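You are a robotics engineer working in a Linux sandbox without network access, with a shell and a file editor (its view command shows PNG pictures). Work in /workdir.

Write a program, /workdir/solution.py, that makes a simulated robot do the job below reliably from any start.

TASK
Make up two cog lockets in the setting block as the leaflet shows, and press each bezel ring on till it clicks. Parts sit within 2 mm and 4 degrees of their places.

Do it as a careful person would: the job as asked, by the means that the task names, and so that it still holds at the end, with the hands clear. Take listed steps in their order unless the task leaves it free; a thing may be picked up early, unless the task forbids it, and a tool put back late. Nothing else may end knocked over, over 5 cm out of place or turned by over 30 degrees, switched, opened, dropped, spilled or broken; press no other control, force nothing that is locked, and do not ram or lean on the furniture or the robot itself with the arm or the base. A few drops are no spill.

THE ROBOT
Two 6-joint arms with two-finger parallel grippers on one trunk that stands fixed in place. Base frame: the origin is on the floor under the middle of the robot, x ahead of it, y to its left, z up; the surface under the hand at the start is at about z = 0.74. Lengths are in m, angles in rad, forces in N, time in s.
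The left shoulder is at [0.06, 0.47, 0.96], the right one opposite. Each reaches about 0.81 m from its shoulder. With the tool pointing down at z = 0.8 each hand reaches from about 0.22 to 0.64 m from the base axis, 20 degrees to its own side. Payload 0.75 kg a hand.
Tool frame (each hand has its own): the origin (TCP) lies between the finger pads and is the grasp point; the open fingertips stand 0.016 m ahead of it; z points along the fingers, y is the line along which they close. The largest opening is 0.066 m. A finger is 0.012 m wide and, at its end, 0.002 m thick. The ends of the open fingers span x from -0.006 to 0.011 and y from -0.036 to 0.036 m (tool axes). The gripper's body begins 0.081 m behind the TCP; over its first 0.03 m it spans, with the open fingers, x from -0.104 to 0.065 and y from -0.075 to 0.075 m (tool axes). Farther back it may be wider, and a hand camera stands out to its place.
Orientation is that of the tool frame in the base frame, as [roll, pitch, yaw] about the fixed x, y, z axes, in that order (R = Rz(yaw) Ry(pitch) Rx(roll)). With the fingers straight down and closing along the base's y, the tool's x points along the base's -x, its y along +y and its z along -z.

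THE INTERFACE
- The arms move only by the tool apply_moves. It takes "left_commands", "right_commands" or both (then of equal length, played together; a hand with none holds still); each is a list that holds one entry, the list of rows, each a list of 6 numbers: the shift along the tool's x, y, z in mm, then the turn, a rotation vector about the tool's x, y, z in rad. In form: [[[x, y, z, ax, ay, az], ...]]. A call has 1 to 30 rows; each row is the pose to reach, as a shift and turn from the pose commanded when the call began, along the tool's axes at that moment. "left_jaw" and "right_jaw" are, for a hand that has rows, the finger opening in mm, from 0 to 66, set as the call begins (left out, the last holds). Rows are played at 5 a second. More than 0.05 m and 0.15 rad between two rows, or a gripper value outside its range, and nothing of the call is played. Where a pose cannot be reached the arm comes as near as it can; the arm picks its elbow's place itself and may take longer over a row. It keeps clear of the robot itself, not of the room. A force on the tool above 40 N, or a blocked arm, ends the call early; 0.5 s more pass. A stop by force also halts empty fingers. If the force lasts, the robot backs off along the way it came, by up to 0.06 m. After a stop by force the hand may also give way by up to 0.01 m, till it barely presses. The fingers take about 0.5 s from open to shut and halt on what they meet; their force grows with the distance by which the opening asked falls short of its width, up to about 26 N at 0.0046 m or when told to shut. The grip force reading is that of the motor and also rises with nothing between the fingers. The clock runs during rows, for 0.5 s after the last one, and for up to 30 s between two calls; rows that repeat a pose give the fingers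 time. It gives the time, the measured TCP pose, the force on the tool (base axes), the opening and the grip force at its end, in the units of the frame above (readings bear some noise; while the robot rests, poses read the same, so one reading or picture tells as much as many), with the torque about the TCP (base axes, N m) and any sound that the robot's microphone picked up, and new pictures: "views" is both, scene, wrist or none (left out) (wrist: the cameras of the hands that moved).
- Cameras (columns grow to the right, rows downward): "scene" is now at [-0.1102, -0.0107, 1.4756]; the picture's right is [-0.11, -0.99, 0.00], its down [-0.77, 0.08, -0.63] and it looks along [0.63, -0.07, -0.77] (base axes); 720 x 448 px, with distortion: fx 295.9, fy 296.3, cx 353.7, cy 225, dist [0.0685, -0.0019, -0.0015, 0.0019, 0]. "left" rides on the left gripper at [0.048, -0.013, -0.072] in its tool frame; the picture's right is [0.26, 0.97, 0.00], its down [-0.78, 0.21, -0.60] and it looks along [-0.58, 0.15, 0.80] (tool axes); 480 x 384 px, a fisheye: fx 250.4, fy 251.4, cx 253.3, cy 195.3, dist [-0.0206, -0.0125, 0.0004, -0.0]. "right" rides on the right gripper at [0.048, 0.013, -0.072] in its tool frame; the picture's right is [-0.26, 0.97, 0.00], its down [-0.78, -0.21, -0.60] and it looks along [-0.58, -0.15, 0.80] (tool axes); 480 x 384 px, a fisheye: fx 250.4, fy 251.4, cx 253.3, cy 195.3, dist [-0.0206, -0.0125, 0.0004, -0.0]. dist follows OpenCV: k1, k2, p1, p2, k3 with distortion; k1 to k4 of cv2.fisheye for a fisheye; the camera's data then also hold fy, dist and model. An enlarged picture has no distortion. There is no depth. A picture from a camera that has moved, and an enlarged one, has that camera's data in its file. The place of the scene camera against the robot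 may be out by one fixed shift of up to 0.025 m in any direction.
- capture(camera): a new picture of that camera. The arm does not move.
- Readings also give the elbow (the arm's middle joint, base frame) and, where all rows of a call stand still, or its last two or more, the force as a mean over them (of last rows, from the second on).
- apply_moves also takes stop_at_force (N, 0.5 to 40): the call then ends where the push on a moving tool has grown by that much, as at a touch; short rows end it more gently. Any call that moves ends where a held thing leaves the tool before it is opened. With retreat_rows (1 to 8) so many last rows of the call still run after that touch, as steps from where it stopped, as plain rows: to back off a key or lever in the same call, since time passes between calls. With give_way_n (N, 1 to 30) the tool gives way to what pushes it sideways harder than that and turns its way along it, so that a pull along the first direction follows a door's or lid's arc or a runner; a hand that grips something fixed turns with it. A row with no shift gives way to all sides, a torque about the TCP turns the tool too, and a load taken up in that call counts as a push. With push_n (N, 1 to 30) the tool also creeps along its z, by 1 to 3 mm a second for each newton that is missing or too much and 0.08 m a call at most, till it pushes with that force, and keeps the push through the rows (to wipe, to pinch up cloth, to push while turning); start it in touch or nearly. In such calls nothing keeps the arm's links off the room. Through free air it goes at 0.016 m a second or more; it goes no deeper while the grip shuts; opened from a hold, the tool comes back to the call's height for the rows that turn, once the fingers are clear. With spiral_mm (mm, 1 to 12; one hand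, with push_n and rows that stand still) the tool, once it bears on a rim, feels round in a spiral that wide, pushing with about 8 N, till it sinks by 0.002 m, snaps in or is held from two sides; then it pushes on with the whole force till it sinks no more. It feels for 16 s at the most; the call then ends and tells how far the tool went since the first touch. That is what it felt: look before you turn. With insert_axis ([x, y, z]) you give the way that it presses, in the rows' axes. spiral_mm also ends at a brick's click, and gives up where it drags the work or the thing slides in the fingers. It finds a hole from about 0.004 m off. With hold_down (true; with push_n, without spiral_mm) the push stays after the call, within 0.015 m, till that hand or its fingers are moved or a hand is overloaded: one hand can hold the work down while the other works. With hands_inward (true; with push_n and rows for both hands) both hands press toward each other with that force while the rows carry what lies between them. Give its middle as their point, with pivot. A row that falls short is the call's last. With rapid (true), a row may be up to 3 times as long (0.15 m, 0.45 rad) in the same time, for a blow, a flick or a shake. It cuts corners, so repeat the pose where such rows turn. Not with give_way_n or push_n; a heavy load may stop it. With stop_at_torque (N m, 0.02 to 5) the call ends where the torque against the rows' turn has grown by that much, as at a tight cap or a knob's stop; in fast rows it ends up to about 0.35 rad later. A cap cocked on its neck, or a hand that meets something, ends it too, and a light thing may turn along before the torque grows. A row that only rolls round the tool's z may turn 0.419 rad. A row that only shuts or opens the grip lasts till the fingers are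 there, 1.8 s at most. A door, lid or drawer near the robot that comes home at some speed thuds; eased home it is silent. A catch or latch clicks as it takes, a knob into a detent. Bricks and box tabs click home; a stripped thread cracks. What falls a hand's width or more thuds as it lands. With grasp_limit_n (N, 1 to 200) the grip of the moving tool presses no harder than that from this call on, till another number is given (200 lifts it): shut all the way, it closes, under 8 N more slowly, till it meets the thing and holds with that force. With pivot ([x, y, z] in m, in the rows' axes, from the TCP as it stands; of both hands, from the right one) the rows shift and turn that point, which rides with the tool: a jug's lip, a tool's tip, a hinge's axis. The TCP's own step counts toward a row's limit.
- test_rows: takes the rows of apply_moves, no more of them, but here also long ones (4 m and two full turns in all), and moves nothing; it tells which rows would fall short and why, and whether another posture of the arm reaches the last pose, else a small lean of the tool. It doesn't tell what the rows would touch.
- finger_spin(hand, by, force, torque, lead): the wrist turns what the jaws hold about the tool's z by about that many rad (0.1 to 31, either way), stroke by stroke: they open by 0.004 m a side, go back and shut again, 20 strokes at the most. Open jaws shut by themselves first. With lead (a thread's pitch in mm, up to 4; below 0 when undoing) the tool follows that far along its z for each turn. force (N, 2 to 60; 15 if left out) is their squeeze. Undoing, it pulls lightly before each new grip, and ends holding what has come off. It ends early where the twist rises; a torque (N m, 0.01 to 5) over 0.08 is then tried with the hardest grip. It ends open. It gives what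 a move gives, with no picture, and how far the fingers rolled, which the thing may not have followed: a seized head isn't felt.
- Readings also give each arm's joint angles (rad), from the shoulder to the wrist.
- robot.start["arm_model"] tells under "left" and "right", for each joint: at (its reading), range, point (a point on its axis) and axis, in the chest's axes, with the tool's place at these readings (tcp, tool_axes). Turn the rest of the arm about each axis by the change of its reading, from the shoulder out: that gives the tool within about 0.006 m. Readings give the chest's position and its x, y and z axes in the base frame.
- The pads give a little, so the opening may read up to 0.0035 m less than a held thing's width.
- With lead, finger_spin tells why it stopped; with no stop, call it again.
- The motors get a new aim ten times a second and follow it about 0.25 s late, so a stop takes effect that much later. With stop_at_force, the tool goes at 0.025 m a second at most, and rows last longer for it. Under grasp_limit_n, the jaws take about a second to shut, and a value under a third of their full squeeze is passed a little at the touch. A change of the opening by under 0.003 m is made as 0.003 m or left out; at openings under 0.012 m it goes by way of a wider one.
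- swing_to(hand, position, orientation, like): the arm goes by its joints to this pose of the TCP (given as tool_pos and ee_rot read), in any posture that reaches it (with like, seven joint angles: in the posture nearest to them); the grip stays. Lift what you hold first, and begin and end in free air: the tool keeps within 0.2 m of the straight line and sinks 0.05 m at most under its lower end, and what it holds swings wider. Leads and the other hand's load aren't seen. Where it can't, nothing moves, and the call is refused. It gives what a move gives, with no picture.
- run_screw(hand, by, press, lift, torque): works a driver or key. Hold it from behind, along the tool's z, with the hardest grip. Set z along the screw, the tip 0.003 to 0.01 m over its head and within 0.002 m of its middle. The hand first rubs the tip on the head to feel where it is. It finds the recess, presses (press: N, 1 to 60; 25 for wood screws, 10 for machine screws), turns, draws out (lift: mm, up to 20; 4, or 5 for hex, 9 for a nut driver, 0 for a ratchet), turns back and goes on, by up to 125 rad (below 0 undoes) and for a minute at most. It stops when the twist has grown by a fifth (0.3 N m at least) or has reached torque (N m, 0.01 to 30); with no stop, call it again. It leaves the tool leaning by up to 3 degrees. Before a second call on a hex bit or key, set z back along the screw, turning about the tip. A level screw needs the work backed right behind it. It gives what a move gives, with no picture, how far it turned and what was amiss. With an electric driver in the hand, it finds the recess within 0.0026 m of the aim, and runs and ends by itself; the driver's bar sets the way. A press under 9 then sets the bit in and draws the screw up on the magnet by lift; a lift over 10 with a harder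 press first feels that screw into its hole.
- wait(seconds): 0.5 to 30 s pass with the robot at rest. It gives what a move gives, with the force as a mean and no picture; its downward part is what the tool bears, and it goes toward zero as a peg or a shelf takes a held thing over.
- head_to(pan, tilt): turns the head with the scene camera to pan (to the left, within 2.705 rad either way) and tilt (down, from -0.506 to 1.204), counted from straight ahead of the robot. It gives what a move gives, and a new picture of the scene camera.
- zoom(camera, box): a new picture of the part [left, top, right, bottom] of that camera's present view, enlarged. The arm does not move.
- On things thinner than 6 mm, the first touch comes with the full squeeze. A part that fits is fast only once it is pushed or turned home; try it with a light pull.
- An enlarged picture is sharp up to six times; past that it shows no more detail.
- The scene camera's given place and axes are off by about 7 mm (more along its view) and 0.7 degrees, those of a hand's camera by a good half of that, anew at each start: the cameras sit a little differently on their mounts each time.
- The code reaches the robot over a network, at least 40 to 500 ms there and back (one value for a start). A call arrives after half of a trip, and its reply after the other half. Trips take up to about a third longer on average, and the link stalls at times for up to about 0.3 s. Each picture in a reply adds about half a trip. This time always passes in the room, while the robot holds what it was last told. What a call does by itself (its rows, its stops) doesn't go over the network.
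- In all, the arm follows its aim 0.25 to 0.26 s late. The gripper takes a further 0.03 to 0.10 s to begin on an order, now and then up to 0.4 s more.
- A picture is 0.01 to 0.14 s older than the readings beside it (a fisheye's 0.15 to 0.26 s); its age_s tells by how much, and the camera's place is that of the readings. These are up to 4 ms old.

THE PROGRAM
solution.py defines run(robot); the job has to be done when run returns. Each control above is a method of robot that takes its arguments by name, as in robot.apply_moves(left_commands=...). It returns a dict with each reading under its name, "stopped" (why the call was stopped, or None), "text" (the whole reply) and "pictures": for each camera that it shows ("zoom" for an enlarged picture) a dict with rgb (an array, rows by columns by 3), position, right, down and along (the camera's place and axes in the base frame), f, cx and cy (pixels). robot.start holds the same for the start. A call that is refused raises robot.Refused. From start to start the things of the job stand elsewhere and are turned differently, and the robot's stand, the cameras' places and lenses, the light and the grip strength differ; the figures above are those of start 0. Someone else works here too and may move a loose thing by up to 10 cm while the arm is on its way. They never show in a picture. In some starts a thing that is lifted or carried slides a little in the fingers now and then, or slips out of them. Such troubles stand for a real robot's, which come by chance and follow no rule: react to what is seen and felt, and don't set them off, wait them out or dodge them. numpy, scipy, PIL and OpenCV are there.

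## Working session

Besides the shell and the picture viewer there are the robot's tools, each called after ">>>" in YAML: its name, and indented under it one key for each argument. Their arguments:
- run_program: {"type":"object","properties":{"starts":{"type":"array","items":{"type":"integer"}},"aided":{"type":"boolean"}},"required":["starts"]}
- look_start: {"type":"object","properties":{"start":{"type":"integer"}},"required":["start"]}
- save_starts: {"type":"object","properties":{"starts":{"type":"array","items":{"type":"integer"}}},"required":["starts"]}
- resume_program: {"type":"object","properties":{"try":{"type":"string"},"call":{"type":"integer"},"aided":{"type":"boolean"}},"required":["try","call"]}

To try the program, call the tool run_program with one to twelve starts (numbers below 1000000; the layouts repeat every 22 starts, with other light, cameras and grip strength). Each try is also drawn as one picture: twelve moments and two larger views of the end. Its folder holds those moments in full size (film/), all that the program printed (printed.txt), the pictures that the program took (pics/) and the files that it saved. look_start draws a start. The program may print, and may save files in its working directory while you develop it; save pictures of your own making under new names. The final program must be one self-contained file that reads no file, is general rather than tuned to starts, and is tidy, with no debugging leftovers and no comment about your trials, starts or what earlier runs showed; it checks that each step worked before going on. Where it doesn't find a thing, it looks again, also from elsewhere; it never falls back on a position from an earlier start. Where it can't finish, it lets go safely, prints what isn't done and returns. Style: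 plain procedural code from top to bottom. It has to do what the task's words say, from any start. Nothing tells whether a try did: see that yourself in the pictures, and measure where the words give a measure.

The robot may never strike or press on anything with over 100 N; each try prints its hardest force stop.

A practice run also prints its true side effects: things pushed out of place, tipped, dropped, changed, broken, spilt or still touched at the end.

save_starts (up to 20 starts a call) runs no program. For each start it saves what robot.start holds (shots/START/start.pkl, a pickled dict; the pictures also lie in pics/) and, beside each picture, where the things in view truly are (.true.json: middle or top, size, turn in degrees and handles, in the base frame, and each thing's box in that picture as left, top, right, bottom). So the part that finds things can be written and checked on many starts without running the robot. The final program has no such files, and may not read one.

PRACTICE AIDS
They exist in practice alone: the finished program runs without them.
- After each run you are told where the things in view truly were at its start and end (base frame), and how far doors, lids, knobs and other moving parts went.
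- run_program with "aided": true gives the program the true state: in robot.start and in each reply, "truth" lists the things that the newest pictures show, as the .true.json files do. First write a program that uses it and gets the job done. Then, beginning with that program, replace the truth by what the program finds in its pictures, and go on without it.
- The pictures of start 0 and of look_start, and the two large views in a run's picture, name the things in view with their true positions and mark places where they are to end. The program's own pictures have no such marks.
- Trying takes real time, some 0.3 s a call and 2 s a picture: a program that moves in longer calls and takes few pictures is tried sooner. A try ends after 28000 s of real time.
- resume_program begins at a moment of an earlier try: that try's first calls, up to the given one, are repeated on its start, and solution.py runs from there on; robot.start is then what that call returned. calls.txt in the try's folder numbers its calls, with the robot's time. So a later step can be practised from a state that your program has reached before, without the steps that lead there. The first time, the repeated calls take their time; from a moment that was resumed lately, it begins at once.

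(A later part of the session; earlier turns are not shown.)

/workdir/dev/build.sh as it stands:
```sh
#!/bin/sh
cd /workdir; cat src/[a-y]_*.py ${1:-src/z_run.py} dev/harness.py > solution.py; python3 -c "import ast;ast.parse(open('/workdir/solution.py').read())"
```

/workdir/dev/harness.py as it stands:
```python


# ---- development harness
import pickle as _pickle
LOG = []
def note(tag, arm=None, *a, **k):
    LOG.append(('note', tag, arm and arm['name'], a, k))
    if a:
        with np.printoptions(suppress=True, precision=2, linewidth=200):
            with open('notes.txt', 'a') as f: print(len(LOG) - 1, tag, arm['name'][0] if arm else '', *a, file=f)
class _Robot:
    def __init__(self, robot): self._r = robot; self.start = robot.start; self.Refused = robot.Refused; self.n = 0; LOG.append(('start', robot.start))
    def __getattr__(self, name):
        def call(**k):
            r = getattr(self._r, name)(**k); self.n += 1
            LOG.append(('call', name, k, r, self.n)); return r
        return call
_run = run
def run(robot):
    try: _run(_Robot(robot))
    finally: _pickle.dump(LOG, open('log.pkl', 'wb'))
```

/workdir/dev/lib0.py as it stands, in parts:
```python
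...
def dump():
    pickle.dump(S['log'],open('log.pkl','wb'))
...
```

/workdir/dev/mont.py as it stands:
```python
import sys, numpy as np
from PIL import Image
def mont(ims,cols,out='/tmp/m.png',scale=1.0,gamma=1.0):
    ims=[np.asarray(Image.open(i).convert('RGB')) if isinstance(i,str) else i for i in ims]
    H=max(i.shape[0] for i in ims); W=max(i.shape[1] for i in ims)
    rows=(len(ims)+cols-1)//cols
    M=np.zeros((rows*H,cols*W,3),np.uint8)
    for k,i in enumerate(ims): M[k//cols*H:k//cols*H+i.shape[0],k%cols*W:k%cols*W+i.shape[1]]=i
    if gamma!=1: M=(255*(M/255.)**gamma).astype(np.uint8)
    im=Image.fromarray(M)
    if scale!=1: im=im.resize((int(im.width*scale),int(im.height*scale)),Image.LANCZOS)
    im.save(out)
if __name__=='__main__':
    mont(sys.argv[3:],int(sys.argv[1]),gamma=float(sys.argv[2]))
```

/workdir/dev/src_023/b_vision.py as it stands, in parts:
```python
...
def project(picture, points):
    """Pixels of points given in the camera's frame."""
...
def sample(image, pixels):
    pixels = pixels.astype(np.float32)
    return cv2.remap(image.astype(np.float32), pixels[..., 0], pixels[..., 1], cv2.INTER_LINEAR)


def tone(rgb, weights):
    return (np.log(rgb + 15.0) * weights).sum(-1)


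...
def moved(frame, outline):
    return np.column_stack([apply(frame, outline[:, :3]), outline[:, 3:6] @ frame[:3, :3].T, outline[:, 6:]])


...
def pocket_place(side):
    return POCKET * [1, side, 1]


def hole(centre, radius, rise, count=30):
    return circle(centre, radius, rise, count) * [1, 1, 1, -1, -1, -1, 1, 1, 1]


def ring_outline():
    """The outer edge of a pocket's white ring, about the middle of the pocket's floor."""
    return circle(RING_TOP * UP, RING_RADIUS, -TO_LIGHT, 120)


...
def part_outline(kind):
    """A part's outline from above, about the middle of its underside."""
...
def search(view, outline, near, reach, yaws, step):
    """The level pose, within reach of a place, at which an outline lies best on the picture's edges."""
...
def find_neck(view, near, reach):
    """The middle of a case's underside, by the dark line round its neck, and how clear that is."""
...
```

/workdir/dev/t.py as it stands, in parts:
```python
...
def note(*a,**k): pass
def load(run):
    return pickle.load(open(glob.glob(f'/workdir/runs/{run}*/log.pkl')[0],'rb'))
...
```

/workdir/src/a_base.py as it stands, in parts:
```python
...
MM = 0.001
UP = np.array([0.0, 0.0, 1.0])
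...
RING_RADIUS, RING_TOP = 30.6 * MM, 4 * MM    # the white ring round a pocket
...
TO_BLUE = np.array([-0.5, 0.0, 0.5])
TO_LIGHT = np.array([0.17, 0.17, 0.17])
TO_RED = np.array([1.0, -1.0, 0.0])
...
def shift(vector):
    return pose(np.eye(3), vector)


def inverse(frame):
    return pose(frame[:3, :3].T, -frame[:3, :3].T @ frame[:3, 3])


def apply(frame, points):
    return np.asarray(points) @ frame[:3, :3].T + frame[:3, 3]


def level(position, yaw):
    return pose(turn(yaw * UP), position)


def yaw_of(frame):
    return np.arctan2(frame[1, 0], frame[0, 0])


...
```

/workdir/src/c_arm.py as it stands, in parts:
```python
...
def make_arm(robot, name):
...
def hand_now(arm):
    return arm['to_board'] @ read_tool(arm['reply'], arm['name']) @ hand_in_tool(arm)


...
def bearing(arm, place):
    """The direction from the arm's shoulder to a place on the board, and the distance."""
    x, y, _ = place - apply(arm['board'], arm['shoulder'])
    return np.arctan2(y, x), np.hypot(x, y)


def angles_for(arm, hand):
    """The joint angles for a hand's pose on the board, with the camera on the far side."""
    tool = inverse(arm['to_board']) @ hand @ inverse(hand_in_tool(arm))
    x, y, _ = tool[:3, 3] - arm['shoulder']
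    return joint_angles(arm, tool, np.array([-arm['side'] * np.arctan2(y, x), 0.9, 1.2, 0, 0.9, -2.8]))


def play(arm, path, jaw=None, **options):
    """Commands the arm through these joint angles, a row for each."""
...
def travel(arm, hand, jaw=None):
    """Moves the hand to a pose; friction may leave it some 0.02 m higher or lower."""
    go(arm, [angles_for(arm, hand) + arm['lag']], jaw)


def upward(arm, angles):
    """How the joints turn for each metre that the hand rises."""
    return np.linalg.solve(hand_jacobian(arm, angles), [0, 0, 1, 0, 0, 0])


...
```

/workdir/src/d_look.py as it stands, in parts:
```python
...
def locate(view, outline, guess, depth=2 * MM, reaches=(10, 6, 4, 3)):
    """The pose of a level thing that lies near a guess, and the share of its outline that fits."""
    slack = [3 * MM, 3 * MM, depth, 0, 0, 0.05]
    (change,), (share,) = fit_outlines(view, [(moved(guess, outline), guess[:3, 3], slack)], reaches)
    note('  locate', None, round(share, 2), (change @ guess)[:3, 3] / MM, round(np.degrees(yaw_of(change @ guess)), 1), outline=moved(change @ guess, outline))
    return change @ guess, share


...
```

View /tmp/m.png

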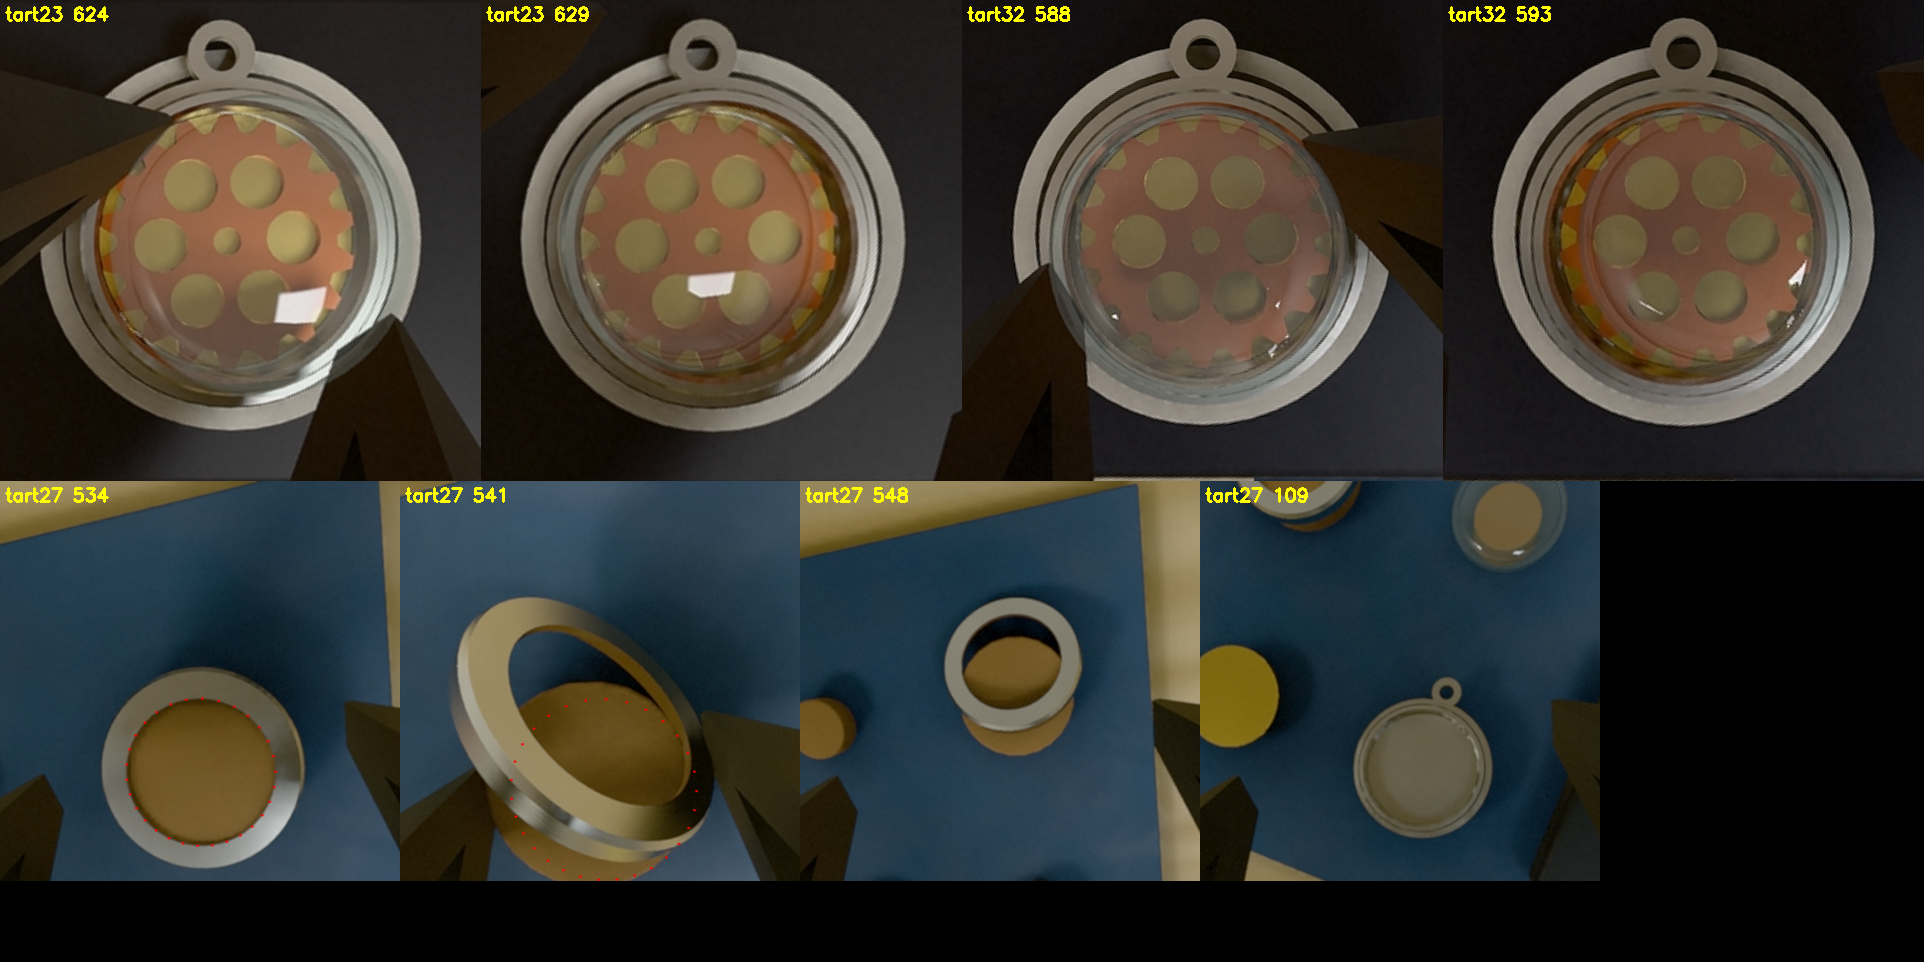

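```bash
cd /workdir; cat > dev/t35.py <<'E'
exec(open('/workdir/dev/t.py').read())
L=load(sys.argv[1]); word=sys.argv[4]
for i in range(int(sys.argv[2]),int(sys.argv[3])):
    e=L[i]
    if e[0]=='call':
        r=e[3]; n='left' if ('left_commands' in e[2] or e[2].get('camera')=='left') else 'right'
        if r.get(n+'_tool_pos'): p=np.array(r[n+'_tool_pos'])
        B=sorted([t for t in r.get('truth') or [] if word in t['name']],key=lambda t:np.linalg.norm(t['centre']-p))[:1]
        if e[1]=='apply_moves': print(i,r.get('time_s'),p*1000,r.get(n+'_grip_width'),r.get(n+'_gripper_force'),[(((t['centre']-p)*1000).round(1),t['yaw'],t['tilt']) for t in B])
    elif e[1] in('over','lifted','released'): print(i,e[1],*e[3])
E
python3 dev/t35.py 024_start23 560 632 lens | sed 's/array//'; python3 dev/t35.py 024_start32 520 596 lens| sed 's/array//'; python3 dev/t35.py 024_start27 528 545 bezel| sed 's/array//'
```

```text
560 463.3 [564.8  68.1 761.8] 0.054 0.0 [(([ -2.8, -23.1,   3.2]), -90.0, 0)]
562 465.9 [563.6  67.4 761.4] 0.054 0.1 [(([ -1.6, -22.4,   3.6]), -90.0, 0)]
564 468.5 [563.9  67.2 761.5] 0.054 0.0 [(([ -1.9, -22.2,   3.5]), -90.0, 0)]
566 471.0 [563.1  67.6 759.6] 0.054 0.1 [(([ -1.1, -22.6,   5.4]), -90.0, 0)]
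568 472.8 [564.2  68.3 759.6] 0.0392 3.8 [(([ -2.2, -23.3,   5.4]), -90.0, 0)]
572 lifted [2.82 0.24 6.5 ] -0.3 1.0 39.2
573 474.1 [560.3  69.2 803.2] 0.0392 4.0 [(([ -0.3, -22.2,   4.8]), -90.0, 1)]
574 475.8 [498.1 -35.  816.6] 0.0392 4.1 [(([ -4.1, -24. ,   5.4]), -100.0, 0)]
577 478.7 [485.1 -29.4 793.5] 0.0392 3.3 [(([ -4.1, -25.6,   5.5]), -101.0, 1)]
579 481.5 [483.6 -34.4 797.8] 0.0392 3.6 [(([ -4.6, -25.6,   6.2]), -102.0, 1)]
586 over [-1.88 -4.31  8.42] -12.2
587 484.3 [483.2 -31.8 792. ] 0.0392 3.9 [(([ -5.2, -25.2,   6. ]), -102.0, 1)]
589 486.8 [484.3 -31.4 792.3] 0.0392 3.6 [(([ -4.3, -25.6,   5.7]), -101.0, 1)]
591 489.4 [484.8 -29.4 790.1] 0.0392 3.2 [(([ -4.8, -25.6,   5.9]), -101.0, 0)]
593 492.0 [484.8 -29.3 789.9] 0.0392 3.3 [(([ -4.8, -25.7,   6.1]), -101.0, 0)]
595 494.6 [484.7 -29.5 789.7] 0.0392 3.6 [(([ -4.7, -25.5,   5.3]), -101.0, 0)]
600 over [-1.25  0.07  0.52] -11.6
601 497.2 [484.1 -29.1 787.7] 0.0392 4.0 [(([ -5.1, -25.9,   5.3]), -101.0, 0)]
603 499.8 [485.7 -30.5 788.8] 0.0392 3.7 [(([ -4.7, -25.5,   5.2]), -101.0, 0)]
605 502.4 [484.5 -29.3 787.8] 0.0392 4.1 [(([ -4.5, -24.7,   5.2]), -101.0, 0)]
607 504.9 [486.5 -30.6 790.7] 0.0392 4.1 [(([ -4.5, -25.4,   5.3]), -101.0, 0)]
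609 507.5 [485.4 -29.4 788.1] 0.0392 3.6 [(([ -5.4, -25.6,   4.9]), -101.0, 0)]
614 over [-0.75  0.45 -1.57] -11.6
615 510.2 [485.  -28.9 786.9] 0.0392 3.7 [(([ -5. , -25.1,   5.1]), -101.0, 0)]
617 512.8 [487.6 -30.  789.9] 0.0392 4.3 [(([ -4.6, -25. ,   5.1]), -101.0, 0)]
619 515.3 [487.4 -29.8 789.4] 0.0392 3.8 [(([ -5.4, -25.2,   5.6]), -101.0, 0)]
621 517.9 [485.9 -29.9 789.8] 0.0392 3.6 [(([ -4.9, -25.1,   5.2]), -101.0, 0)]
626 over [0.25 0.05 0.27] -11.5
627 520.0 [489.1 -33.4 803.6] 0.0661 0.0 [(([ -7.1, -17.6, -18.6]), -102.0, 7)]
631 released 0.67 [-0.2  0.9  0. ] ('lens', [0, 4, 14], -12.0, 7)
522 over [0.14 0.36 0.07] 0.4
523 461.9 [484.5 -65.4 809.2] 0.066 0.0 [(([ 77.5, 110.4, -44.2]), -90.0, 0)]
527 released 0.88 [-0.4 -0.5  0. ] ('cog', [0, 1, 7], 1.0, 0)
529 464.8 [ 552.7 -255.4  810.7] 0.0528 0.1 [(([  9.3,  10.4, -45.7]), -90.0, 0)]
532 467.6 [ 557.6 -250.9  793.9] 0.0528 0.1 [(([  4.4,   5.9, -28.9]), -90.0, 0)]
534 470.2 [ 559.  -256.5  791.8] 0.0528 0.0 [(([  3. ,  11.5, -26.8]), -90.0, 0)]
542 473.2 [ 559.1 -257.   770.6] 0.0528 0.0 [(([ 2.9, 12. , -5.6]), -90.0, 0)]
544 476.0 [ 557.2 -254.4  769.4] 0.0528 0.0 [(([ 4.8,  9.4, -4.4]), -90.0, 0)]
546 478.6 [ 557.9 -253.6  771.6] 0.0528 0.0 [(([ 4.1,  8.6, -6.6]), -90.0, 0)]
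548 480.5 [ 558.  -254.   771.5] 0.0393 6.9 [(([ 4. , 10. , -6.5]), -90.0, 0)]
552 lifted [ 1.81 -0.02  5.41] -0.1 0.99 39.3
553 482.0 [ 552.5 -256.8  818.7] 0.0393 6.7 [(([ 4.5,  8.8, -6.7]), -90.0, 1)]
554 483.9 [ 483.  -157.5  823.3] 0.0393 6.4 [(([ 2. , 11.5, -6.3]), -76.0, 1)]
557 486.7 [ 480.6 -154.9  809.4] 0.0393 6.6 [(([ 2.4, 11.9, -6.4]), -76.0, 0)]
559 489.3 [ 477.4 -154.3  805.9] 0.0393 6.7 [(([ 1.6, 11.3, -6.9]), -76.0, 1)]
566 over [-2.47  2.28  5.06] 13.9
567 492.3 [ 476.9 -153.5  799.9] 0.0393 6.6 [(([ 2.1, 11.5, -6.9]), -75.0, 0)]
569 495.1 [ 477.8 -157.1  800.3] 0.0393 7.0 [(([ 2.2, 12.1, -6.3]), -76.0, 0)]
571 497.8 [ 478.9 -156.5  799.6] 0.0393 6.3 [(([ 2.1, 11.5, -6.6]), -76.0, 0)]
573 500.4 [ 478.8 -156.7  800.7] 0.0393 6.6 [(([ 2.2, 11.7, -6.7]), -76.0, 0)]
575 503.0 [ 479.2 -156.5  800.2] 0.0393 6.6 [(([ 1.8, 11.5, -6.2]), -76.0, 0)]
580 over [-0.6  -0.04 -0.47] 13.1
581 505.8 [ 481.9 -156.8  803. ] 0.0393 6.6 [(([ 2.1, 11.8, -6. ]), -76.0, 1)]
583 508.4 [ 478.9 -156.4  799. ] 0.0393 6.5 [(([ 2.1, 11.4, -7. ]), -76.0, 0)]
585 511.0 [ 479.5 -156.3  800.3] 0.0393 6.9 [(([ 2.5, 12.3, -6.3]), -76.0, 0)]
590 over [-0.28  0.44 -0.32] 13.2
591 513.0 [ 482.  -154.6  810.3] 0.066 0.0 [(([  0. ,   5.6, -25.3]), -75.0, 7)]
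595 released 0.93 [-0.4 -0.2  0. ] ('lens', [0, -4, 14], 15.0, 7)
529 451.9 [ 558.8 -324.4  797.9] 0.063 0.1 [(([  3.2,  -3.6, -33.9]), -90.0, 0)]
537 455.0 [ 557.6 -322.7  776.3] 0.063 0.0 [(([  4.4,  -5.3, -12.3]), -90.0, 0)]
539 456.9 [ 557.7 -322.5  775.9] 0.0465 5.5 [(([18.3, -9.5, -1.9]), -129.0, 61)]
543 lifted [-1.16 -1.11  2.79] -0.1 0.12 46.5
```

```bash
cd /workdir; cat > dev/t36.py <<'E'
exec(open('/workdir/dev/t.py').read())
np.set_printoptions(precision=1)
for run in sorted(sum((glob.glob(f'/workdir/runs/{a}*') for a in sys.argv[1:]),[])):
    L=pickle.load(open(run+'/log.pkl','rb'))
    for i,e in enumerate(L):
        if e[0]=='note' and e[1]=='PART': kind=e[3][0]
        if e[0]=='note' and e[1]=='lifted' and kind=='bezel':
            st=[x for x in L[:i] if x[0]=='note' and x[1]=='   settle'][-1][3][0]
            v=[x for x in L[:i] if x[0]=='note' and x[1]=='close_up'][-1][4]['view']
            s=f"{run[-11:]} {e[2][0]} miss(hand) {v['hand'][:3,:3].T@st} held {e[3][0]} sh {e[3][2]} open {e[3][3]}"
            for j in list(range(i-4,i+3)):
                x=L[j]
                if x[0]=='call' and x[1]=='apply_moves':
                    p=np.array(x[3][e[2]+'_tool_pos'])
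                    B=sorted([t for t in x[3].get('truth') or [] if 'bezel' in t['name']],key=lambda t:np.linalg.norm(t['centre']-p))[0]
                    s+=f" | z{B['centre'][2]*1000:.0f} t{B['tilt']} F{x[3][e[2]+'_gripper_force']}"
            print(s)
E
python3 dev/t36.py 024; python3 dev/t35.py 024_start23 690 800 lens | sed 's/array//' | tail -22
```

```text
024_start22 r miss(hand) [-0.8 -0.4 -0.9] held [1. 0. 4.] sh 0.97 open 50.4 | z764 t0 F7.2 | z812 t1 F7.1 | z815 t1 F7.1
024_start22 l miss(hand) [ 0.1 -0.3  0.5] held [-0.3  0.   2.6] sh 1.0 open 50.8 | z765 t0 F6.0 | z811 t1 F7.1 | z827 t1 F6.9
024_start23 r miss(hand) [ 0.2  0.  -0.3] held [-1.1 -0.1  3.5] sh 0.99 open 50.7 | z764 t0 F7.9 | z810 t1 F7.6 | z807 t2 F7.7
024_start23 l miss(hand) [-0.1 -0.2 -0.4] held [3.2 0.1 3.4] sh 1.0 open 50.7 | z764 t0 F6.3 | z810 t0 F6.6 | z818 t2 F6.8
024_start24 r miss(hand) [-0.4 -0.5  0.5] held [0.1 0.  1.9] sh 0.93 open 50.5 | z764 t0 F6.4 | z805 t11 F6.0 | z814 t10 F5.3
024_start24 l miss(hand) [ 0.5 -0.9  0.9] held [ 0.9 -0.1  2.6] sh 1.0 open 50.5 | z764 t0 F5.4 | z811 t1 F5.2 | z817 t1 F5.7
024_start25 r miss(hand) [-0.9 -0.8 -0.9] held [ 0.2 -0.   4.1] sh 0.92 open 50.6 | z764 t0 F5.2 | z816 t0 F5.7 | z822 t2 F5.6
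024_start25 l miss(hand) [-0.5 -1.1  0. ] held [0.2 0.  2.6] sh 1.0 open 50.6 | z764 t0 F6.6 | z808 t1 F6.7 | z813 t1 F6.9
024_start26 r miss(hand) [-0.   0.3 -0.4] held [1.3 0.  3.5] sh 0.99 open 50.2 | z764 t0 F6.9 | z809 t2 F5.4 | z824 t1 F5.0
024_start26 l miss(hand) [-0.3  0.2 -0.1] held [ 0.8 -0.   3. ] sh 1.0 open 50.5 | z764 t0 F6.6 | z813 t1 F6.9 | z812 t1 F6.4
024_start27 r miss(hand) [0.7 0.8 1.1] held [-1.2 -1.1  2.8] sh 0.12 open 46.5 | z774 t61 F5.5 | z762 t25 F0.1
024_start27 l miss(hand) [-0.4  0.4 -0.1] held [ 0.6 -0.   2.5] sh 1.0 open 50.6 | z764 t0 F7.0 | z813 t1 F6.8 | z817 t0 F6.7
024_start28 r miss(hand) [-0.6  0.7  0. ] held [2.7 0.  3.2] sh 0.98 open 49.9 | z764 t0 F6.7 | z806 t3 F5.6 | z821 t2 F5.8
024_start28 l miss(hand) [ 0.3 -0.2 -0.8] held [-0.8 -0.1  2.9] sh 1.0 open 50.4 | z764 t0 F7.5 | z812 t3 F7.3 | z808 t4 F7.7
024_start29 r miss(hand) [0.7 0.4 0.3] held [2.1 0.  4. ] sh 0.95 open 50.5 | z764 t0 F7.6 | z812 t1 F8.3 | z819 t1 F7.6
024_start29 l miss(hand) [-0.9  0.3 -0.1] held [ 2.7 -0.   3.2] sh 1.0 open 50.5 | z764 t0 F8.8 | z809 t1 F8.2 | z820 t1 F8.2
024_start30 r miss(hand) [ 0.6 -0.5  0.5] held [ 1.7 -0.   3. ] sh 0.99 open 49.9 | z764 t0 F5.9 | z808 t8 F6.1 | z815 t7 F5.9
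024_start30 l miss(hand) [-0.9  0.2  0. ] held [1.3 0.  3.1] sh 1.0 open 50.5 | z764 t0 F7.0 | z810 t1 F7.2 | z813 t1 F7.3
024_start31 r miss(hand) [-0.2 -0.2 -0.2] held [1.3 0.  3.3] sh 0.96 open 50.7 | z764 t0 F7.3 | z813 t0 F7.8 | z817 t1 F7.8
024_start31 l miss(hand) [-0.   0.2 -0.2] held [ 1.3 -0.   2.8] sh 1.0 open 50.4 | z765 t0 F7.3 | z812 t1 F7.1 | z805 t1 F7.5
024_start32 r miss(hand) [ 0.5 -0.2  0.4] held [ 1.7 -0.   3.1] sh 0.93 open 50.7 | z764 t0 F5.3 | z809 t14 F5.4 | z824 t13 F5.0
024_start32 l miss(hand) [-0.1 -0.6  0.5] held [1.8 0.1 3. ] sh 1.0 open 50.4 | z764 t0 F6.9 | z813 t1 F7.2 | z832 t2 F7.6
024_start33 r miss(hand) [ 0.2  0.  -0.6] held [-0.4  0.   3.6] sh 0.98 open 50.0 | z764 t0 F5.3 | z814 t4 F5.5 | z810 t4 F5.8
024_start33 l miss(hand) [ 0.1 -0.6  0.1] held [1.5 0.  3.1] sh 0.98 open 50.4 | z764 t0 F6.8 | z811 t9 F6.8 | z814 t9 F6.8
744 613.4 [ 473.7 -135.7  814.8] 0.0417 0.1 [(([  8.3,  -9.3, -31.8]), -77.0, 0)]
745 616.0 [ 475.2 -136.8  807.2] 0.0417 0.0 [(([  6.8,  -8.2, -24.2]), -77.0, 0)]
747 618.0 [ 475.2 -136.7  803.5] 0.0417 0.1 [(([  6.8,  -8.3, -20.5]), -77.0, 0)]
749 620.5 [ 475.4 -136.2  803. ] 0.0417 0.0 [(([  6.6,  -8.8, -20. ]), -77.0, 0)]
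751 622.9 [ 476.5 -138.   801.5] 0.0417 0.1 [(([  4.5,  -7. , -18.5]), -77.0, 0)]
753 624.3 [ 475.9 -139.4  802.3] 0.0417 0.1 [(([  5.1,  -5.6, -19.3]), -77.0, 0)]
754 625.2 [ 472.6 -141.6  821.8] 0.0417 0.1 [(([  8.4,  -3.4, -38.8]), -77.0, 0)]
755 626.4 [ 470.8 -142.9  821.4] 0.0655 0.0 [(([ 10.2,  -2.1, -38.4]), -77.0, 0)]
759 627.9 [ 465.8 -143.6  855.9] 0.0655 0.2 [(([ 15.2,  -1.4, -72.9]), -77.0, 0)]
760 630.9 [ 480.4 -430.4  915.3] 0.0655 0.0 [(([   0.6,  285.4, -132.3]), -77.0, 0)]
762 634.5 [550.9 159.  821.3] 0.0661 0.0 [(([ -68.9, -210. ,  -36.3]), -102.0, 7)]
765 637.4 [558.1 150.4 780.9] 0.0661 0.0 [(([ -76.1, -201.4,    4.1]), -102.0, 7)]
767 640.1 [561.8 147.2 784.5] 0.0661 0.0 [(([ -79.8, -198.2,    0.5]), -102.0, 7)]
775 642.9 [560.7 150.4 760.8] 0.0661 0.1 [(([ -78.7, -201.4,   24.2]), -102.0, 7)]
777 645.5 [562.4 150.9 763. ] 0.0661 0.1 [(([ -80.4, -201.9,   22. ]), -102.0, 7)]
779 647.2 [563.7 151.3 763.4] 0.0507 6.3 [(([ -81.7, -202.3,   21.6]), -102.0, 7)]
783 lifted [3.18 0.08 3.36] -0.3 1.0 50.7
784 648.7 [561.1 148.3 808.3] 0.0507 6.6 [(([ -79.1, -199.3,  -23.3]), -102.0, 7)]
785 651.5 [508.3 -31.3 815.9] 0.0507 6.8 [(([-26.3, -19.7, -30.9]), -102.0, 7)]
788 654.5 [490.8 -30.  797. ] 0.0507 7.0 [(([ -8.8, -21. , -12. ]), -102.0, 7)]
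790 657.2 [485.1 -34.8 799. ] 0.0507 6.6 [(([ -3.1, -16.2, -14. ]), -102.0, 7)]
799 over [-1.09 -6.06  9.3 ] -17.8
```

```bash
cd /workdir; cat > dev/x11.py <<'E'
def run(robot):
    np.set_printoptions(precision=2, suppress=True, linewidth=200)
    arms = {n: make_arm(robot, n) for n in ('right', 'left')}
    for name, at, lean in (('right', (0, -0.045, 0.10), 0.35), ('right', (0, 0.045, 0.10), 0.51), ('left', (0, 0.045, 0.10), 0.63)):
        arm = arms[name]
        arm['board'] = arm['to_board'] = shift([-0.482, 0.1, -0.74])
        place = np.array([-0.1, 0.25 * arm['side'], 0.2])
        P = level(place, bearing(arm, place)[0] + 0.25 * arm['side'])
        if lean != 0.51:
            for a in arms.values():
                a['board'] = a['to_board'] = shift([-0.482, 0.1, -0.74]); pl = np.array([-0.1, 0.27 * a['side'], 0.2])
                travel(a, level(pl, bearing(a, pl)[0] + 0.25 * a['side']))
        arm['lean'] = lean
        H = level(np.array(at), bearing(arm, np.array(at))[0] + 0.2 * arm['side'])
        travel(arm, shift(0.03 * UP) @ H)
        low = angles_for(arm, H); u = upward(arm, low) * MM
        S = np.array([0, -.025, -.012, 0, 0, 0]); S2 = np.array([0, -.03, -.025, 0, 0, 0])
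        tail = [z * u for z in (8, 5, 3, 2, 1.5, 1, .5, 0)]
        V = dict(A=[z * u for z in (18, 18, 10, 5, 3, 2, 1.5, 1, .5, 0)], B=[S + 2 * u, S + 8 * u] + tail,
                 C=[z * S for z in (1.6, 1.6, .5, .25, .15, .1, .07, .04, .02, 0)], D=[S2 + 2 * u, S2 + 8 * u] + tail,
                 E=[S + 2 * u, S + 5 * u] + [z * u for z in (4, 2, 1, 0)])
        for tag, rows in V.items():
            out = []
            for k in range(15):
                play(arm, [low + r for r in rows]); out.append(apply(inverse(H), hand_now(arm)[:3, 3]) / MM)
            out = np.array(out)[1:]
            note('var', arm, lean, tag, out.mean(0), out.std(0))
E
sh dev/build.sh dev/x11.py
```

```text
(no output)
```

>>> run_program:
  starts: [9,29]

```text
start 9: the program ran to its end; ended at 579 s after 234 calls; force stops 0; side effects: none; picture: runs/025_start9/film.png
truly, at the start (base frame, m): locket case middle [0.471, 0.045, 0.765], turned -90.0 degrees; finished brass disc middle [0.467, 0.125, 0.761], turned -90.0 degrees; copper cog middle [0.579, -0.035, 0.762], turned -90.0 degrees; domed lens middle [0.562, 0.045, 0.765], turned -90.0 degrees; locket case middle [0.471, -0.245, 0.765], turned -90.0 degrees; finished brass disc middle [0.467, -0.325, 0.761], turned -90.0 degrees; copper cog middle [0.579, -0.165, 0.762], turned -90.0 degrees; domed lens middle [0.562, -0.245, 0.765], turned -90.0 degrees; bezel ring middle [0.562, 0.128, 0.764], turned -90.0 degrees; bezel ring middle [0.562, -0.328, 0.764], turned -90.0 degrees; setting block middle [0.482, -0.1, 0.762], turned -90.0 degrees; blue job board middle [0.517, -0.1, 0.752], turned -90.0 degrees
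truly, at the end (base frame, m): locket case middle [0.471, 0.045, 0.765], turned -90.0 degrees; finished brass disc middle [0.467, 0.125, 0.761], turned -90.0 degrees; copper cog middle [0.579, -0.035, 0.762], turned -90.0 degrees; domed lens middle [0.562, 0.045, 0.765], turned -90.0 degrees; locket case middle [0.471, -0.245, 0.765], turned -90.0 degrees; finished brass disc middle [0.467, -0.325, 0.761], turned -90.0 degrees; copper cog middle [0.579, -0.165, 0.762], turned -90.0 degrees; domed lens middle [0.562, -0.245, 0.765], turned -90.0 degrees; bezel ring middle [0.562, 0.128, 0.764], turned -90.0 degrees; bezel ring middle [0.562, -0.328, 0.764], turned -90.0 degrees; setting block middle [0.482, -0.1, 0.762], turned -90.0 degrees; blue job board middle [0.517, -0.1, 0.752], turned -90.0 degrees; locket leaflet middle [0.767, 0.032, 0.873], turned -86.0 degrees; pendant box middle [0.372, -0.71, 0.749], turned -86.0 degrees; wax tin middle [0.462, -0.71, 0.748], turned -90.0 degrees; teal mailer left inner wall middle [0.282, -0.736, 0.741], turned to -0.0 degrees (shut 90.0, open 0.0)
truly, parts that move: teal mailer left inner wall turns from 90 (shut) to 0 (open) degrees: -0 at the start, -0 to -0 on the way, -0 at the end

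start 29: the program ran to its end; ended at 581 s after 234 calls; force stops 0; side effects: none; picture: runs/025_start29/film.png
truly, at the start (base frame, m): locket case middle [0.471, 0.045, 0.765], turned -90.0 degrees; finished brass disc middle [0.467, 0.125, 0.761], turned -90.0 degrees; copper cog middle [0.579, -0.035, 0.762], turned -90.0 degrees; domed lens middle [0.562, 0.045, 0.765], turned -90.0 degrees; locket case middle [0.471, -0.245, 0.765], turned -90.0 degrees; finished brass disc middle [0.467, -0.325, 0.761], turned -90.0 degrees; copper cog middle [0.579, -0.165, 0.762], turned -90.0 degrees; domed lens middle [0.562, -0.245, 0.765], turned -90.0 degrees; bezel ring middle [0.562, 0.128, 0.764], turned -90.0 degrees; bezel ring middle [0.562, -0.328, 0.764], turned -90.0 degrees; setting block middle [0.482, -0.1, 0.762], turned -90.0 degrees; blue job board middle [0.517, -0.1, 0.752], turned -90.0 degrees
truly, at the end (base frame, m): locket case middle [0.471, 0.045, 0.765], turned -90.0 degrees; finished brass disc middle [0.467, 0.125, 0.761], turned -90.0 degrees; copper cog middle [0.579, -0.035, 0.762], turned -90.0 degrees; domed lens middle [0.562, 0.045, 0.765], turned -90.0 degrees; locket case middle [0.471, -0.245, 0.765], turned -90.0 degrees; finished brass disc middle [0.467, -0.325, 0.761], turned -90.0 degrees; copper cog middle [0.579, -0.165, 0.762], turned -90.0 degrees; domed lens middle [0.562, -0.245, 0.765], turned -90.0 degrees; bezel ring middle [0.562, 0.128, 0.764], turned -90.0 degrees; bezel ring middle [0.562, -0.328, 0.764], turned -90.0 degrees; setting block middle [0.482, -0.1, 0.762], turned -90.0 degrees; blue job board middle [0.517, -0.1, 0.752], turned -90.0 degrees; locket leaflet middle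 [0.811, -0.127, 0.873], turned -91.0 degrees; pendant box middle [0.372, -0.71, 0.749], turned -86.0 degrees; wax tin middle [0.462, -0.71, 0.748], turned -90.0 degrees; teal mailer left inner wall middle [0.282, -0.736, 0.741], turned to -0.0 degrees (shut 90.0, open 0.0)
truly, parts that move: teal mailer left inner wall turns from 90 (shut) to 0 (open) degrees: -0 at the start, -0 to -0 on the way, -0 at the end
```

```bash
cd /workdir; paste runs/025_start9/notes.txt runs/025_start29/notes.txt
```

```text
21 var r 0.35 A [1.59 1.25 5.  ] [0.47 0.26 0.89]	21 var r 0.35 A [ 2.1  -0.18  4.25] [0.58 0.59 1.02]
37 var r 0.35 B [1.17 1.53 4.91] [0.76 0.35 1.04]	37 var r 0.35 B [1.59 0.96 4.14] [0.69 0.42 0.88]
53 var r 0.35 C [1.45 1.83 4.8 ] [0.71 0.41 1.11]	53 var r 0.35 C [1.58 1.04 3.88] [1.11 0.46 0.96]
69 var r 0.35 D [1.63 1.72 5.13] [0.46 0.4  0.64]	69 var r 0.35 D [1.92 1.46 4.81] [0.61 0.33 0.81]
85 var r 0.35 E [1.96 1.58 5.22] [0.61 0.65 0.78]	85 var r 0.35 E [1.83 1.25 4.34] [0.53 0.36 0.62]
102 var r 0.51 A [1.53 0.77 4.15] [0.61 0.16 0.69]	102 var r 0.51 A [ 1.96 -0.83  3.87] [0.55 0.4  0.87]
118 var r 0.51 B [1.22 0.92 4.48] [0.45 0.49 0.57]	118 var r 0.51 B [ 1.62 -0.12  4.15] [0.86 0.5  1.13]
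134 var r 0.51 C [1.54 0.95 4.18] [0.84 0.39 0.89]	134 var r 0.51 C [1.8  0.5  3.98] [0.83 0.48 1.05]
150 var r 0.51 D [1.41 1.01 4.96] [0.41 0.54 0.84]	150 var r 0.51 D [1.23 0.24 3.79] [1.19 0.51 1.43]
166 var r 0.51 E [1.16 1.14 4.26] [0.78 0.48 1.3 ]	166 var r 0.51 E [1.45 0.15 4.27] [0.96 0.67 1.04]
185 var l 0.63 A [ 1.04 -0.21  3.75] [0.5  0.28 0.76]	185 var l 0.63 A [1.56 0.53 3.06] [0.69 0.52 1.37]
201 var l 0.63 B [ 0.69 -0.52  3.55] [0.73 0.42 1.41]	201 var l 0.63 B [ 1.13 -0.01  3.78] [0.83 0.59 1.48]
217 var l 0.63 C [ 1.27 -0.73  4.38] [0.82 0.39 1.89]	217 var l 0.63 C [ 0.61 -0.18  3.06] [0.99 0.47 1.37]
233 var l 0.63 D [ 1.56 -1.36  5.39] [0.35 0.56 0.67]	233 var l 0.63 D [ 1.5  -0.56  4.93] [0.65 0.47 1.23]
249 var l 0.63 E [ 1.17 -0.64  3.85] [0.7  0.5  1.16]	249 var l 0.63 E [ 1.2  -0.62  3.26] [0.99 0.7  1.57]
```

```bash
cd /workdir; cat > dev/after.py <<'E'
exec(open('/workdir/dev/t.py').read())
from PIL import Image
def afters(*pats):
    """yields tag, kind, side, view, pocket pose, neck place, truth for each close-up after a release or press"""
    import os
    for run in sorted(sum((glob.glob(f'/workdir/runs/{a}*') for a in pats),[])):
        c=run+'/after.pkl'
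        if not os.path.exists(c):
            L=pickle.load(open(run+'/log.pkl','rb')); out=[]; necks={}
            for i,e in enumerate(L):
                if e[0]!='note': continue
                if e[1]=='PART': kind,side=e[3][:2]
                if e[1]=='close_up': v=e[4]['view']
                if e[1]=='look' and e[3][0][1]>0.7: blk=level(np.r_[e[3][4]*MM,0],np.radians(e[3][5]))
                if e[1] in('released','pressed'):
                    pocket,s=locate(v,ring_outline(),blk@shift(pocket_place(side)),reaches=(14,8,6,4,3))
                    if e[1]=='released' and kind!='bezel': necks[side]=e[3][1]*MM
                    if s>0.4 and side in necks: out.append((f"{run.split('/')[-1].replace('start','')}:{i}",kind if e[1]=='released' else 'pressed',side,v,pocket,pocket[:3,3]+necks[side],e[3][-1] if e[1]=='released' else e[3]))
            pickle.dump(out,open(c,'wb'))
        yield from pickle.load(open(c,'rb'))
def polar(v,centre,radii,n=72):
    a=np.arange(n)*2*np.pi/n
    P=centre+np.array(radii)[:,None,None]*np.stack([np.cos(a),np.sin(a),0*a],-1)
    return sample(v['picture']['rgb'],project(v['picture'],apply(inverse(v['camera']),P.reshape(-1,3))).reshape(len(radii),n,2))
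E
cat > dev/t37.py <<'E'
exec(open('/workdir/dev/after.py').read())
from scipy.ndimage import uniform_filter1d
rows=[]
for tag,kind,side,v,pocket,neck,tr in afters('023','024'):
    if kind not in('cog','lens') or tag.startswith('023_5') or (tag.startswith('024_27') and side==1): continue
    white=np.median(tone(polar(v,pocket[:3,3]+RING_TOP*UP,np.arange(28,30,.5)*MM),TO_BLUE))
    inner=np.median(tone(polar(v,neck+7.7*MM*UP,np.arange(2,15,.5)*MM),TO_BLUE))-white
    s=f'{tag:12s} {kind:4s} {tr[1]} inner {inner:.2f}'
    for lo,hi in((17,18.5),(18,19.2),(18.7,19.7)):
        t=tone(polar(v,neck+7.7*MM*UP,np.arange(lo,hi,.2)*MM),TO_BLUE).mean(0)-white
        t=uniform_filter1d(t,12,mode='wrap')
        s+=f' | {t.min():.2f} {t.min()-inner:.2f} {t.argmin()*5:3d}'
    rows.append((kind,t.min()-inner,inner,s))
print('cog inner',np.percentile([r[2] for r in rows if r[0]=='cog'],[0,10,50,90,100]))
print('lens inner',np.percentile([r[2] for r in rows if r[0]=='lens'],[0,10,50,90,100]))
for r in sorted(r for r in rows if r[0]=='lens')[:14]: print(r[3])
E
python3 dev/t37.py
```

```text
cog inner [-0.91 -0.88 -0.85 -0.79 -0.73]
lens inner [-0.47 -0.43 -0.36 -0.27 -0.23]
023_1:452    lens [5, -2, 15] inner -0.25 | -0.76 -0.51 140 | -0.76 -0.51 125 | -0.70 -0.45 195
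024_32:595   lens [0, -4, 14] inner -0.23 | -0.78 -0.56  95 | -0.77 -0.54  80 | -0.61 -0.38 125
024_23:631   lens [0, 4, 14] inner -0.27 | -0.47 -0.21 260 | -0.59 -0.32 260 | -0.54 -0.27 250
023_9:453    lens [1, 2, 14] inner -0.25 | -0.29 -0.05 320 | -0.27 -0.03 300 | -0.32 -0.08 215
023_2:396    lens [1, 0, 12] inner -0.34 | -0.39 -0.05   5 | -0.39 -0.05  10 | -0.35 -0.01  30
023_0:422    lens [0, 1, 12] inner -0.36 | -0.49 -0.12  35 | -0.41 -0.05  60 | -0.35 0.01  45
024_24:576   lens [-1, 0, 12] inner -0.33 | -0.35 -0.02 295 | -0.31 0.03 280 | -0.31 0.03   5
024_25:536   lens [0, 1, 12] inner -0.41 | -0.52 -0.11  45 | -0.47 -0.06  15 | -0.38 0.03  10
023_8:382    lens [-1, 0, 12] inner -0.29 | -0.39 -0.10  10 | -0.37 -0.08  30 | -0.26 0.03  70
024_31:552   lens [0, 0, 12] inner -0.42 | -0.45 -0.03  10 | -0.40 0.02   5 | -0.39 0.03   5
024_30:544   lens [0, -1, 12] inner -0.38 | -0.43 -0.06  20 | -0.40 -0.02  55 | -0.35 0.03  25
023_2:452    lens [-1, 0, 12] inner -0.38 | -0.53 -0.15 350 | -0.42 -0.04 330 | -0.35 0.04 350
023_1:402    lens [-1, 1, 12] inner -0.33 | -0.39 -0.06  30 | -0.36 -0.03  70 | -0.29 0.04  90
024_28:616   lens [-1, -1, 12] inner -0.35 | -0.44 -0.09 345 | -0.36 -0.01 310 | -0.32 0.04  65
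```

```bash
cd /workdir; cat > dev/t38.py <<'E'
exec(open('/workdir/dev/after.py').read())
from scipy.ndimage import uniform_filter1d
D=[(tag,tr,v,pocket,neck) for tag,kind,side,v,pocket,neck,tr in afters('023','024') if kind=='lens' and not(tag.startswith('023_5') or (tag.startswith('024_27') and side==1))]
for lo,hi in((18,19.2),(18.7,19.7),(19,20.2),(18,20.6),(19.5,21),(20,21.5),(18,22)):
  for w in(8,14,20):
    P=[];N=[]
    for tag,tr,v,pocket,neck in D:
        inner=np.median(tone(polar(v,neck+7.7*MM*UP,np.arange(2,15,.5)*MM),TO_BLUE))
        t=uniform_filter1d(tone(polar(v,neck+7.7*MM*UP,np.arange(lo,hi,.2)*MM),TO_BLUE).mean(0),w,mode='wrap')
        (P if tr[1][2]>12 else N).append(t.min()-inner)
    print(lo,hi,w,np.sort(P),np.sort(N)[:4],np.median(N).round(2))
E
python3 dev/t38.py; cat > dev/t39.py <<'E'
exec(open('/workdir/dev/after.py').read())
holes=np.vstack([moved(level(0, np.radians(60 * k)), hole(2*MM*UP + [0, 10.2 * MM, 0], 3.95 * MM, -TO_RED)) for k in range(6)])
R={}
for tag,kind,side,v,pocket,neck,tr in afters('024'):
    if tag.startswith('024_27') and side==1: continue
    at=lambda z: level(neck+z*MM*UP,yaw_of(pocket))
    if kind=='disc': f,s=locate(v,part_outline('disc'),at(4.7),depth=4*MM); R.setdefault('disc',[]).append([*(f[:3,3]-neck)/MM,s])
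    if kind=='cog':
        f,s=locate(v,part_outline('cog'),at(5.7),depth=4*MM); R.setdefault('cog',[]).append([*(f[:3,3]-neck)/MM,s,np.degrees(yaw_of(f)-yaw_of(pocket))-tr[2]])
        f,s=locate(v,holes,at(5.7),depth=4*MM); R.setdefault('holes',[]).append([*(f[:3,3]-neck)/MM,s,np.degrees(yaw_of(f)-yaw_of(pocket))-tr[2]])
    if kind in('bezel','pressed'):
        f,s=locate(v,part_outline('bezel'),at(8.5),depth=4*MM); R.setdefault(kind,[]).append([*(f[:3,3]-neck)/MM,s])
    if kind in('case','pressed'):
        g,sc=search(v,hole(7.4*MM*UP,2.7*MM,-TO_LIGHT),neck+[29.3*MM,0,0],9*MM,[0],0.1*MM); d=g[:3,3]-neck
        R.setdefault('bail '+kind,[]).append([sc,np.hypot(*d[:2])/MM,np.degrees(np.arctan2(d[1],d[0])-yaw_of(pocket))-(tr[2] if kind=='case' else tr[1][2])])
    if kind=='case':
        n,c=find_neck(v,pocket[:3,3],2.5*MM); R.setdefault('neck',[]).append([np.hypot(*(n-pocket[:3,3])[:2])/MM,c])
    if kind=='pressed':
        f,s=locate(v,holes,at(5.7),depth=4*MM); R.setdefault('holes pressed',[]).append([*(f[:3,3]-neck)/MM,s,np.degrees(yaw_of(f)-yaw_of(pocket))-tr[2][2]])
for k,a in R.items(): a=np.array(a); print(k,len(a),'mean',a.mean(0),'min',a.min(0),'max',a.max(0))
E
python3 dev/t39.py
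```

```text
18 19.2 8 [-0.55 -0.52 -0.35 -0.04] [-0.09 -0.08 -0.07 -0.07] -0.02
18 19.2 14 [-0.54 -0.5  -0.31 -0.02] [-0.07 -0.07 -0.07 -0.06] -0.02
18 19.2 20 [-0.53 -0.5  -0.26 -0.01] [-0.06 -0.06 -0.05 -0.05] -0.0
18.7 19.7 8 [-0.47 -0.38 -0.29 -0.09] [-0.01  0.01  0.02  0.02] 0.05
18.7 19.7 14 [-0.45 -0.38 -0.27 -0.07] [-0.01 -0.    0.02  0.02] 0.04
18.7 19.7 20 [-0.43 -0.38 -0.25 -0.05] [0.   0.02 0.03 0.04] 0.06
19 20.2 8 [-0.41 -0.28 -0.22 -0.19] [-0.06 -0.03 -0.   -0.  ] 0.08
19 20.2 14 [-0.38 -0.26 -0.21 -0.17] [-0.04 -0.03  0.    0.01] 0.08
19 20.2 20 [-0.36 -0.24 -0.19 -0.13] [-0.01 -0.01  0.02  0.04] 0.1
18 20.6 8 [-0.42 -0.35 -0.27 -0.18] [-0.05 -0.05 -0.05 -0.04] 0.02
18 20.6 14 [-0.4  -0.34 -0.25 -0.15] [-0.05 -0.04 -0.04 -0.04] 0.02
18 20.6 20 [-0.37 -0.33 -0.23 -0.13] [-0.02 -0.02 -0.02 -0.02] 0.04
19.5 21 8 [-0.37 -0.37 -0.3  -0.23] [-0.18 -0.13 -0.12 -0.12] -0.01
19.5 21 14 [-0.34 -0.33 -0.27 -0.22] [-0.15 -0.12 -0.12 -0.09] -0.0
19.5 21 20 [-0.31 -0.3  -0.24 -0.21] [-0.11 -0.11 -0.1  -0.07] 0.02
20 21.5 8 [-0.4  -0.34 -0.32 -0.25] [-0.19 -0.18 -0.17 -0.16] -0.05
20 21.5 14 [-0.36 -0.31 -0.28 -0.25] [-0.16 -0.16 -0.16 -0.14] -0.03
20 21.5 20 [-0.33 -0.29 -0.25 -0.24] [-0.15 -0.14 -0.12 -0.11] -0.0
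18 22 8 [-0.37 -0.3  -0.24 -0.22] [-0.05 -0.04 -0.03 -0.02] 0.02
18 22 14 [-0.35 -0.29 -0.22 -0.18] [-0.05 -0.03 -0.03 -0.01] 0.03
18 22 20 [-0.33 -0.28 -0.21 -0.16] [-0.03 -0.03 -0.02  0.01] 0.04
bail case 23 mean [ 0.79 29.2   0.11] min [ 0.64 29.   -0.51] max [ 0.87 29.6   0.58]
neck 23 mean [0.42 0.73] min [0.1 0.5] max [0.8  0.92]
disc 23 mean [ 0.03 -0.07 11.06  0.66] min [-1.51 -1.07  4.35  0.41] max [ 1.23  0.88 13.45  0.92]
cog 23 mean [ 0.26  0.07  7.14  0.86 -0.87] min [-0.18 -0.67  6.67  0.78 -1.31] max [ 0.96  0.93  7.76  0.91 -0.16]
holes 23 mean [ 0.38  0.05  7.99  0.89 -0.24] min [-0.12 -0.58  6.87  0.82 -0.74] max [1.04 0.92 9.22 0.94 0.48]
bezel 22 mean [-0.16 -0.03  9.83  0.92] min [-0.79 -0.43  5.97  0.6 ] max [ 0.42  0.4  10.48  0.99]
pressed 22 mean [-0.34 -0.6   8.86  0.98] min [-0.93 -1.72  8.18  0.81] max [0.22 0.05 9.23 1.  ]
bail pressed 22 mean [ 0.8  28.74 -1.26] min [ 0.7  28.1  -3.09] max [ 0.85 29.31  0.19]
holes pressed 22 mean [ 0.07 -0.49  7.72  0.93  0.07] min [-0.59 -2.46  7.09  0.88 -0.51] max [1.15 0.13 8.8  0.98 0.6 ]
```

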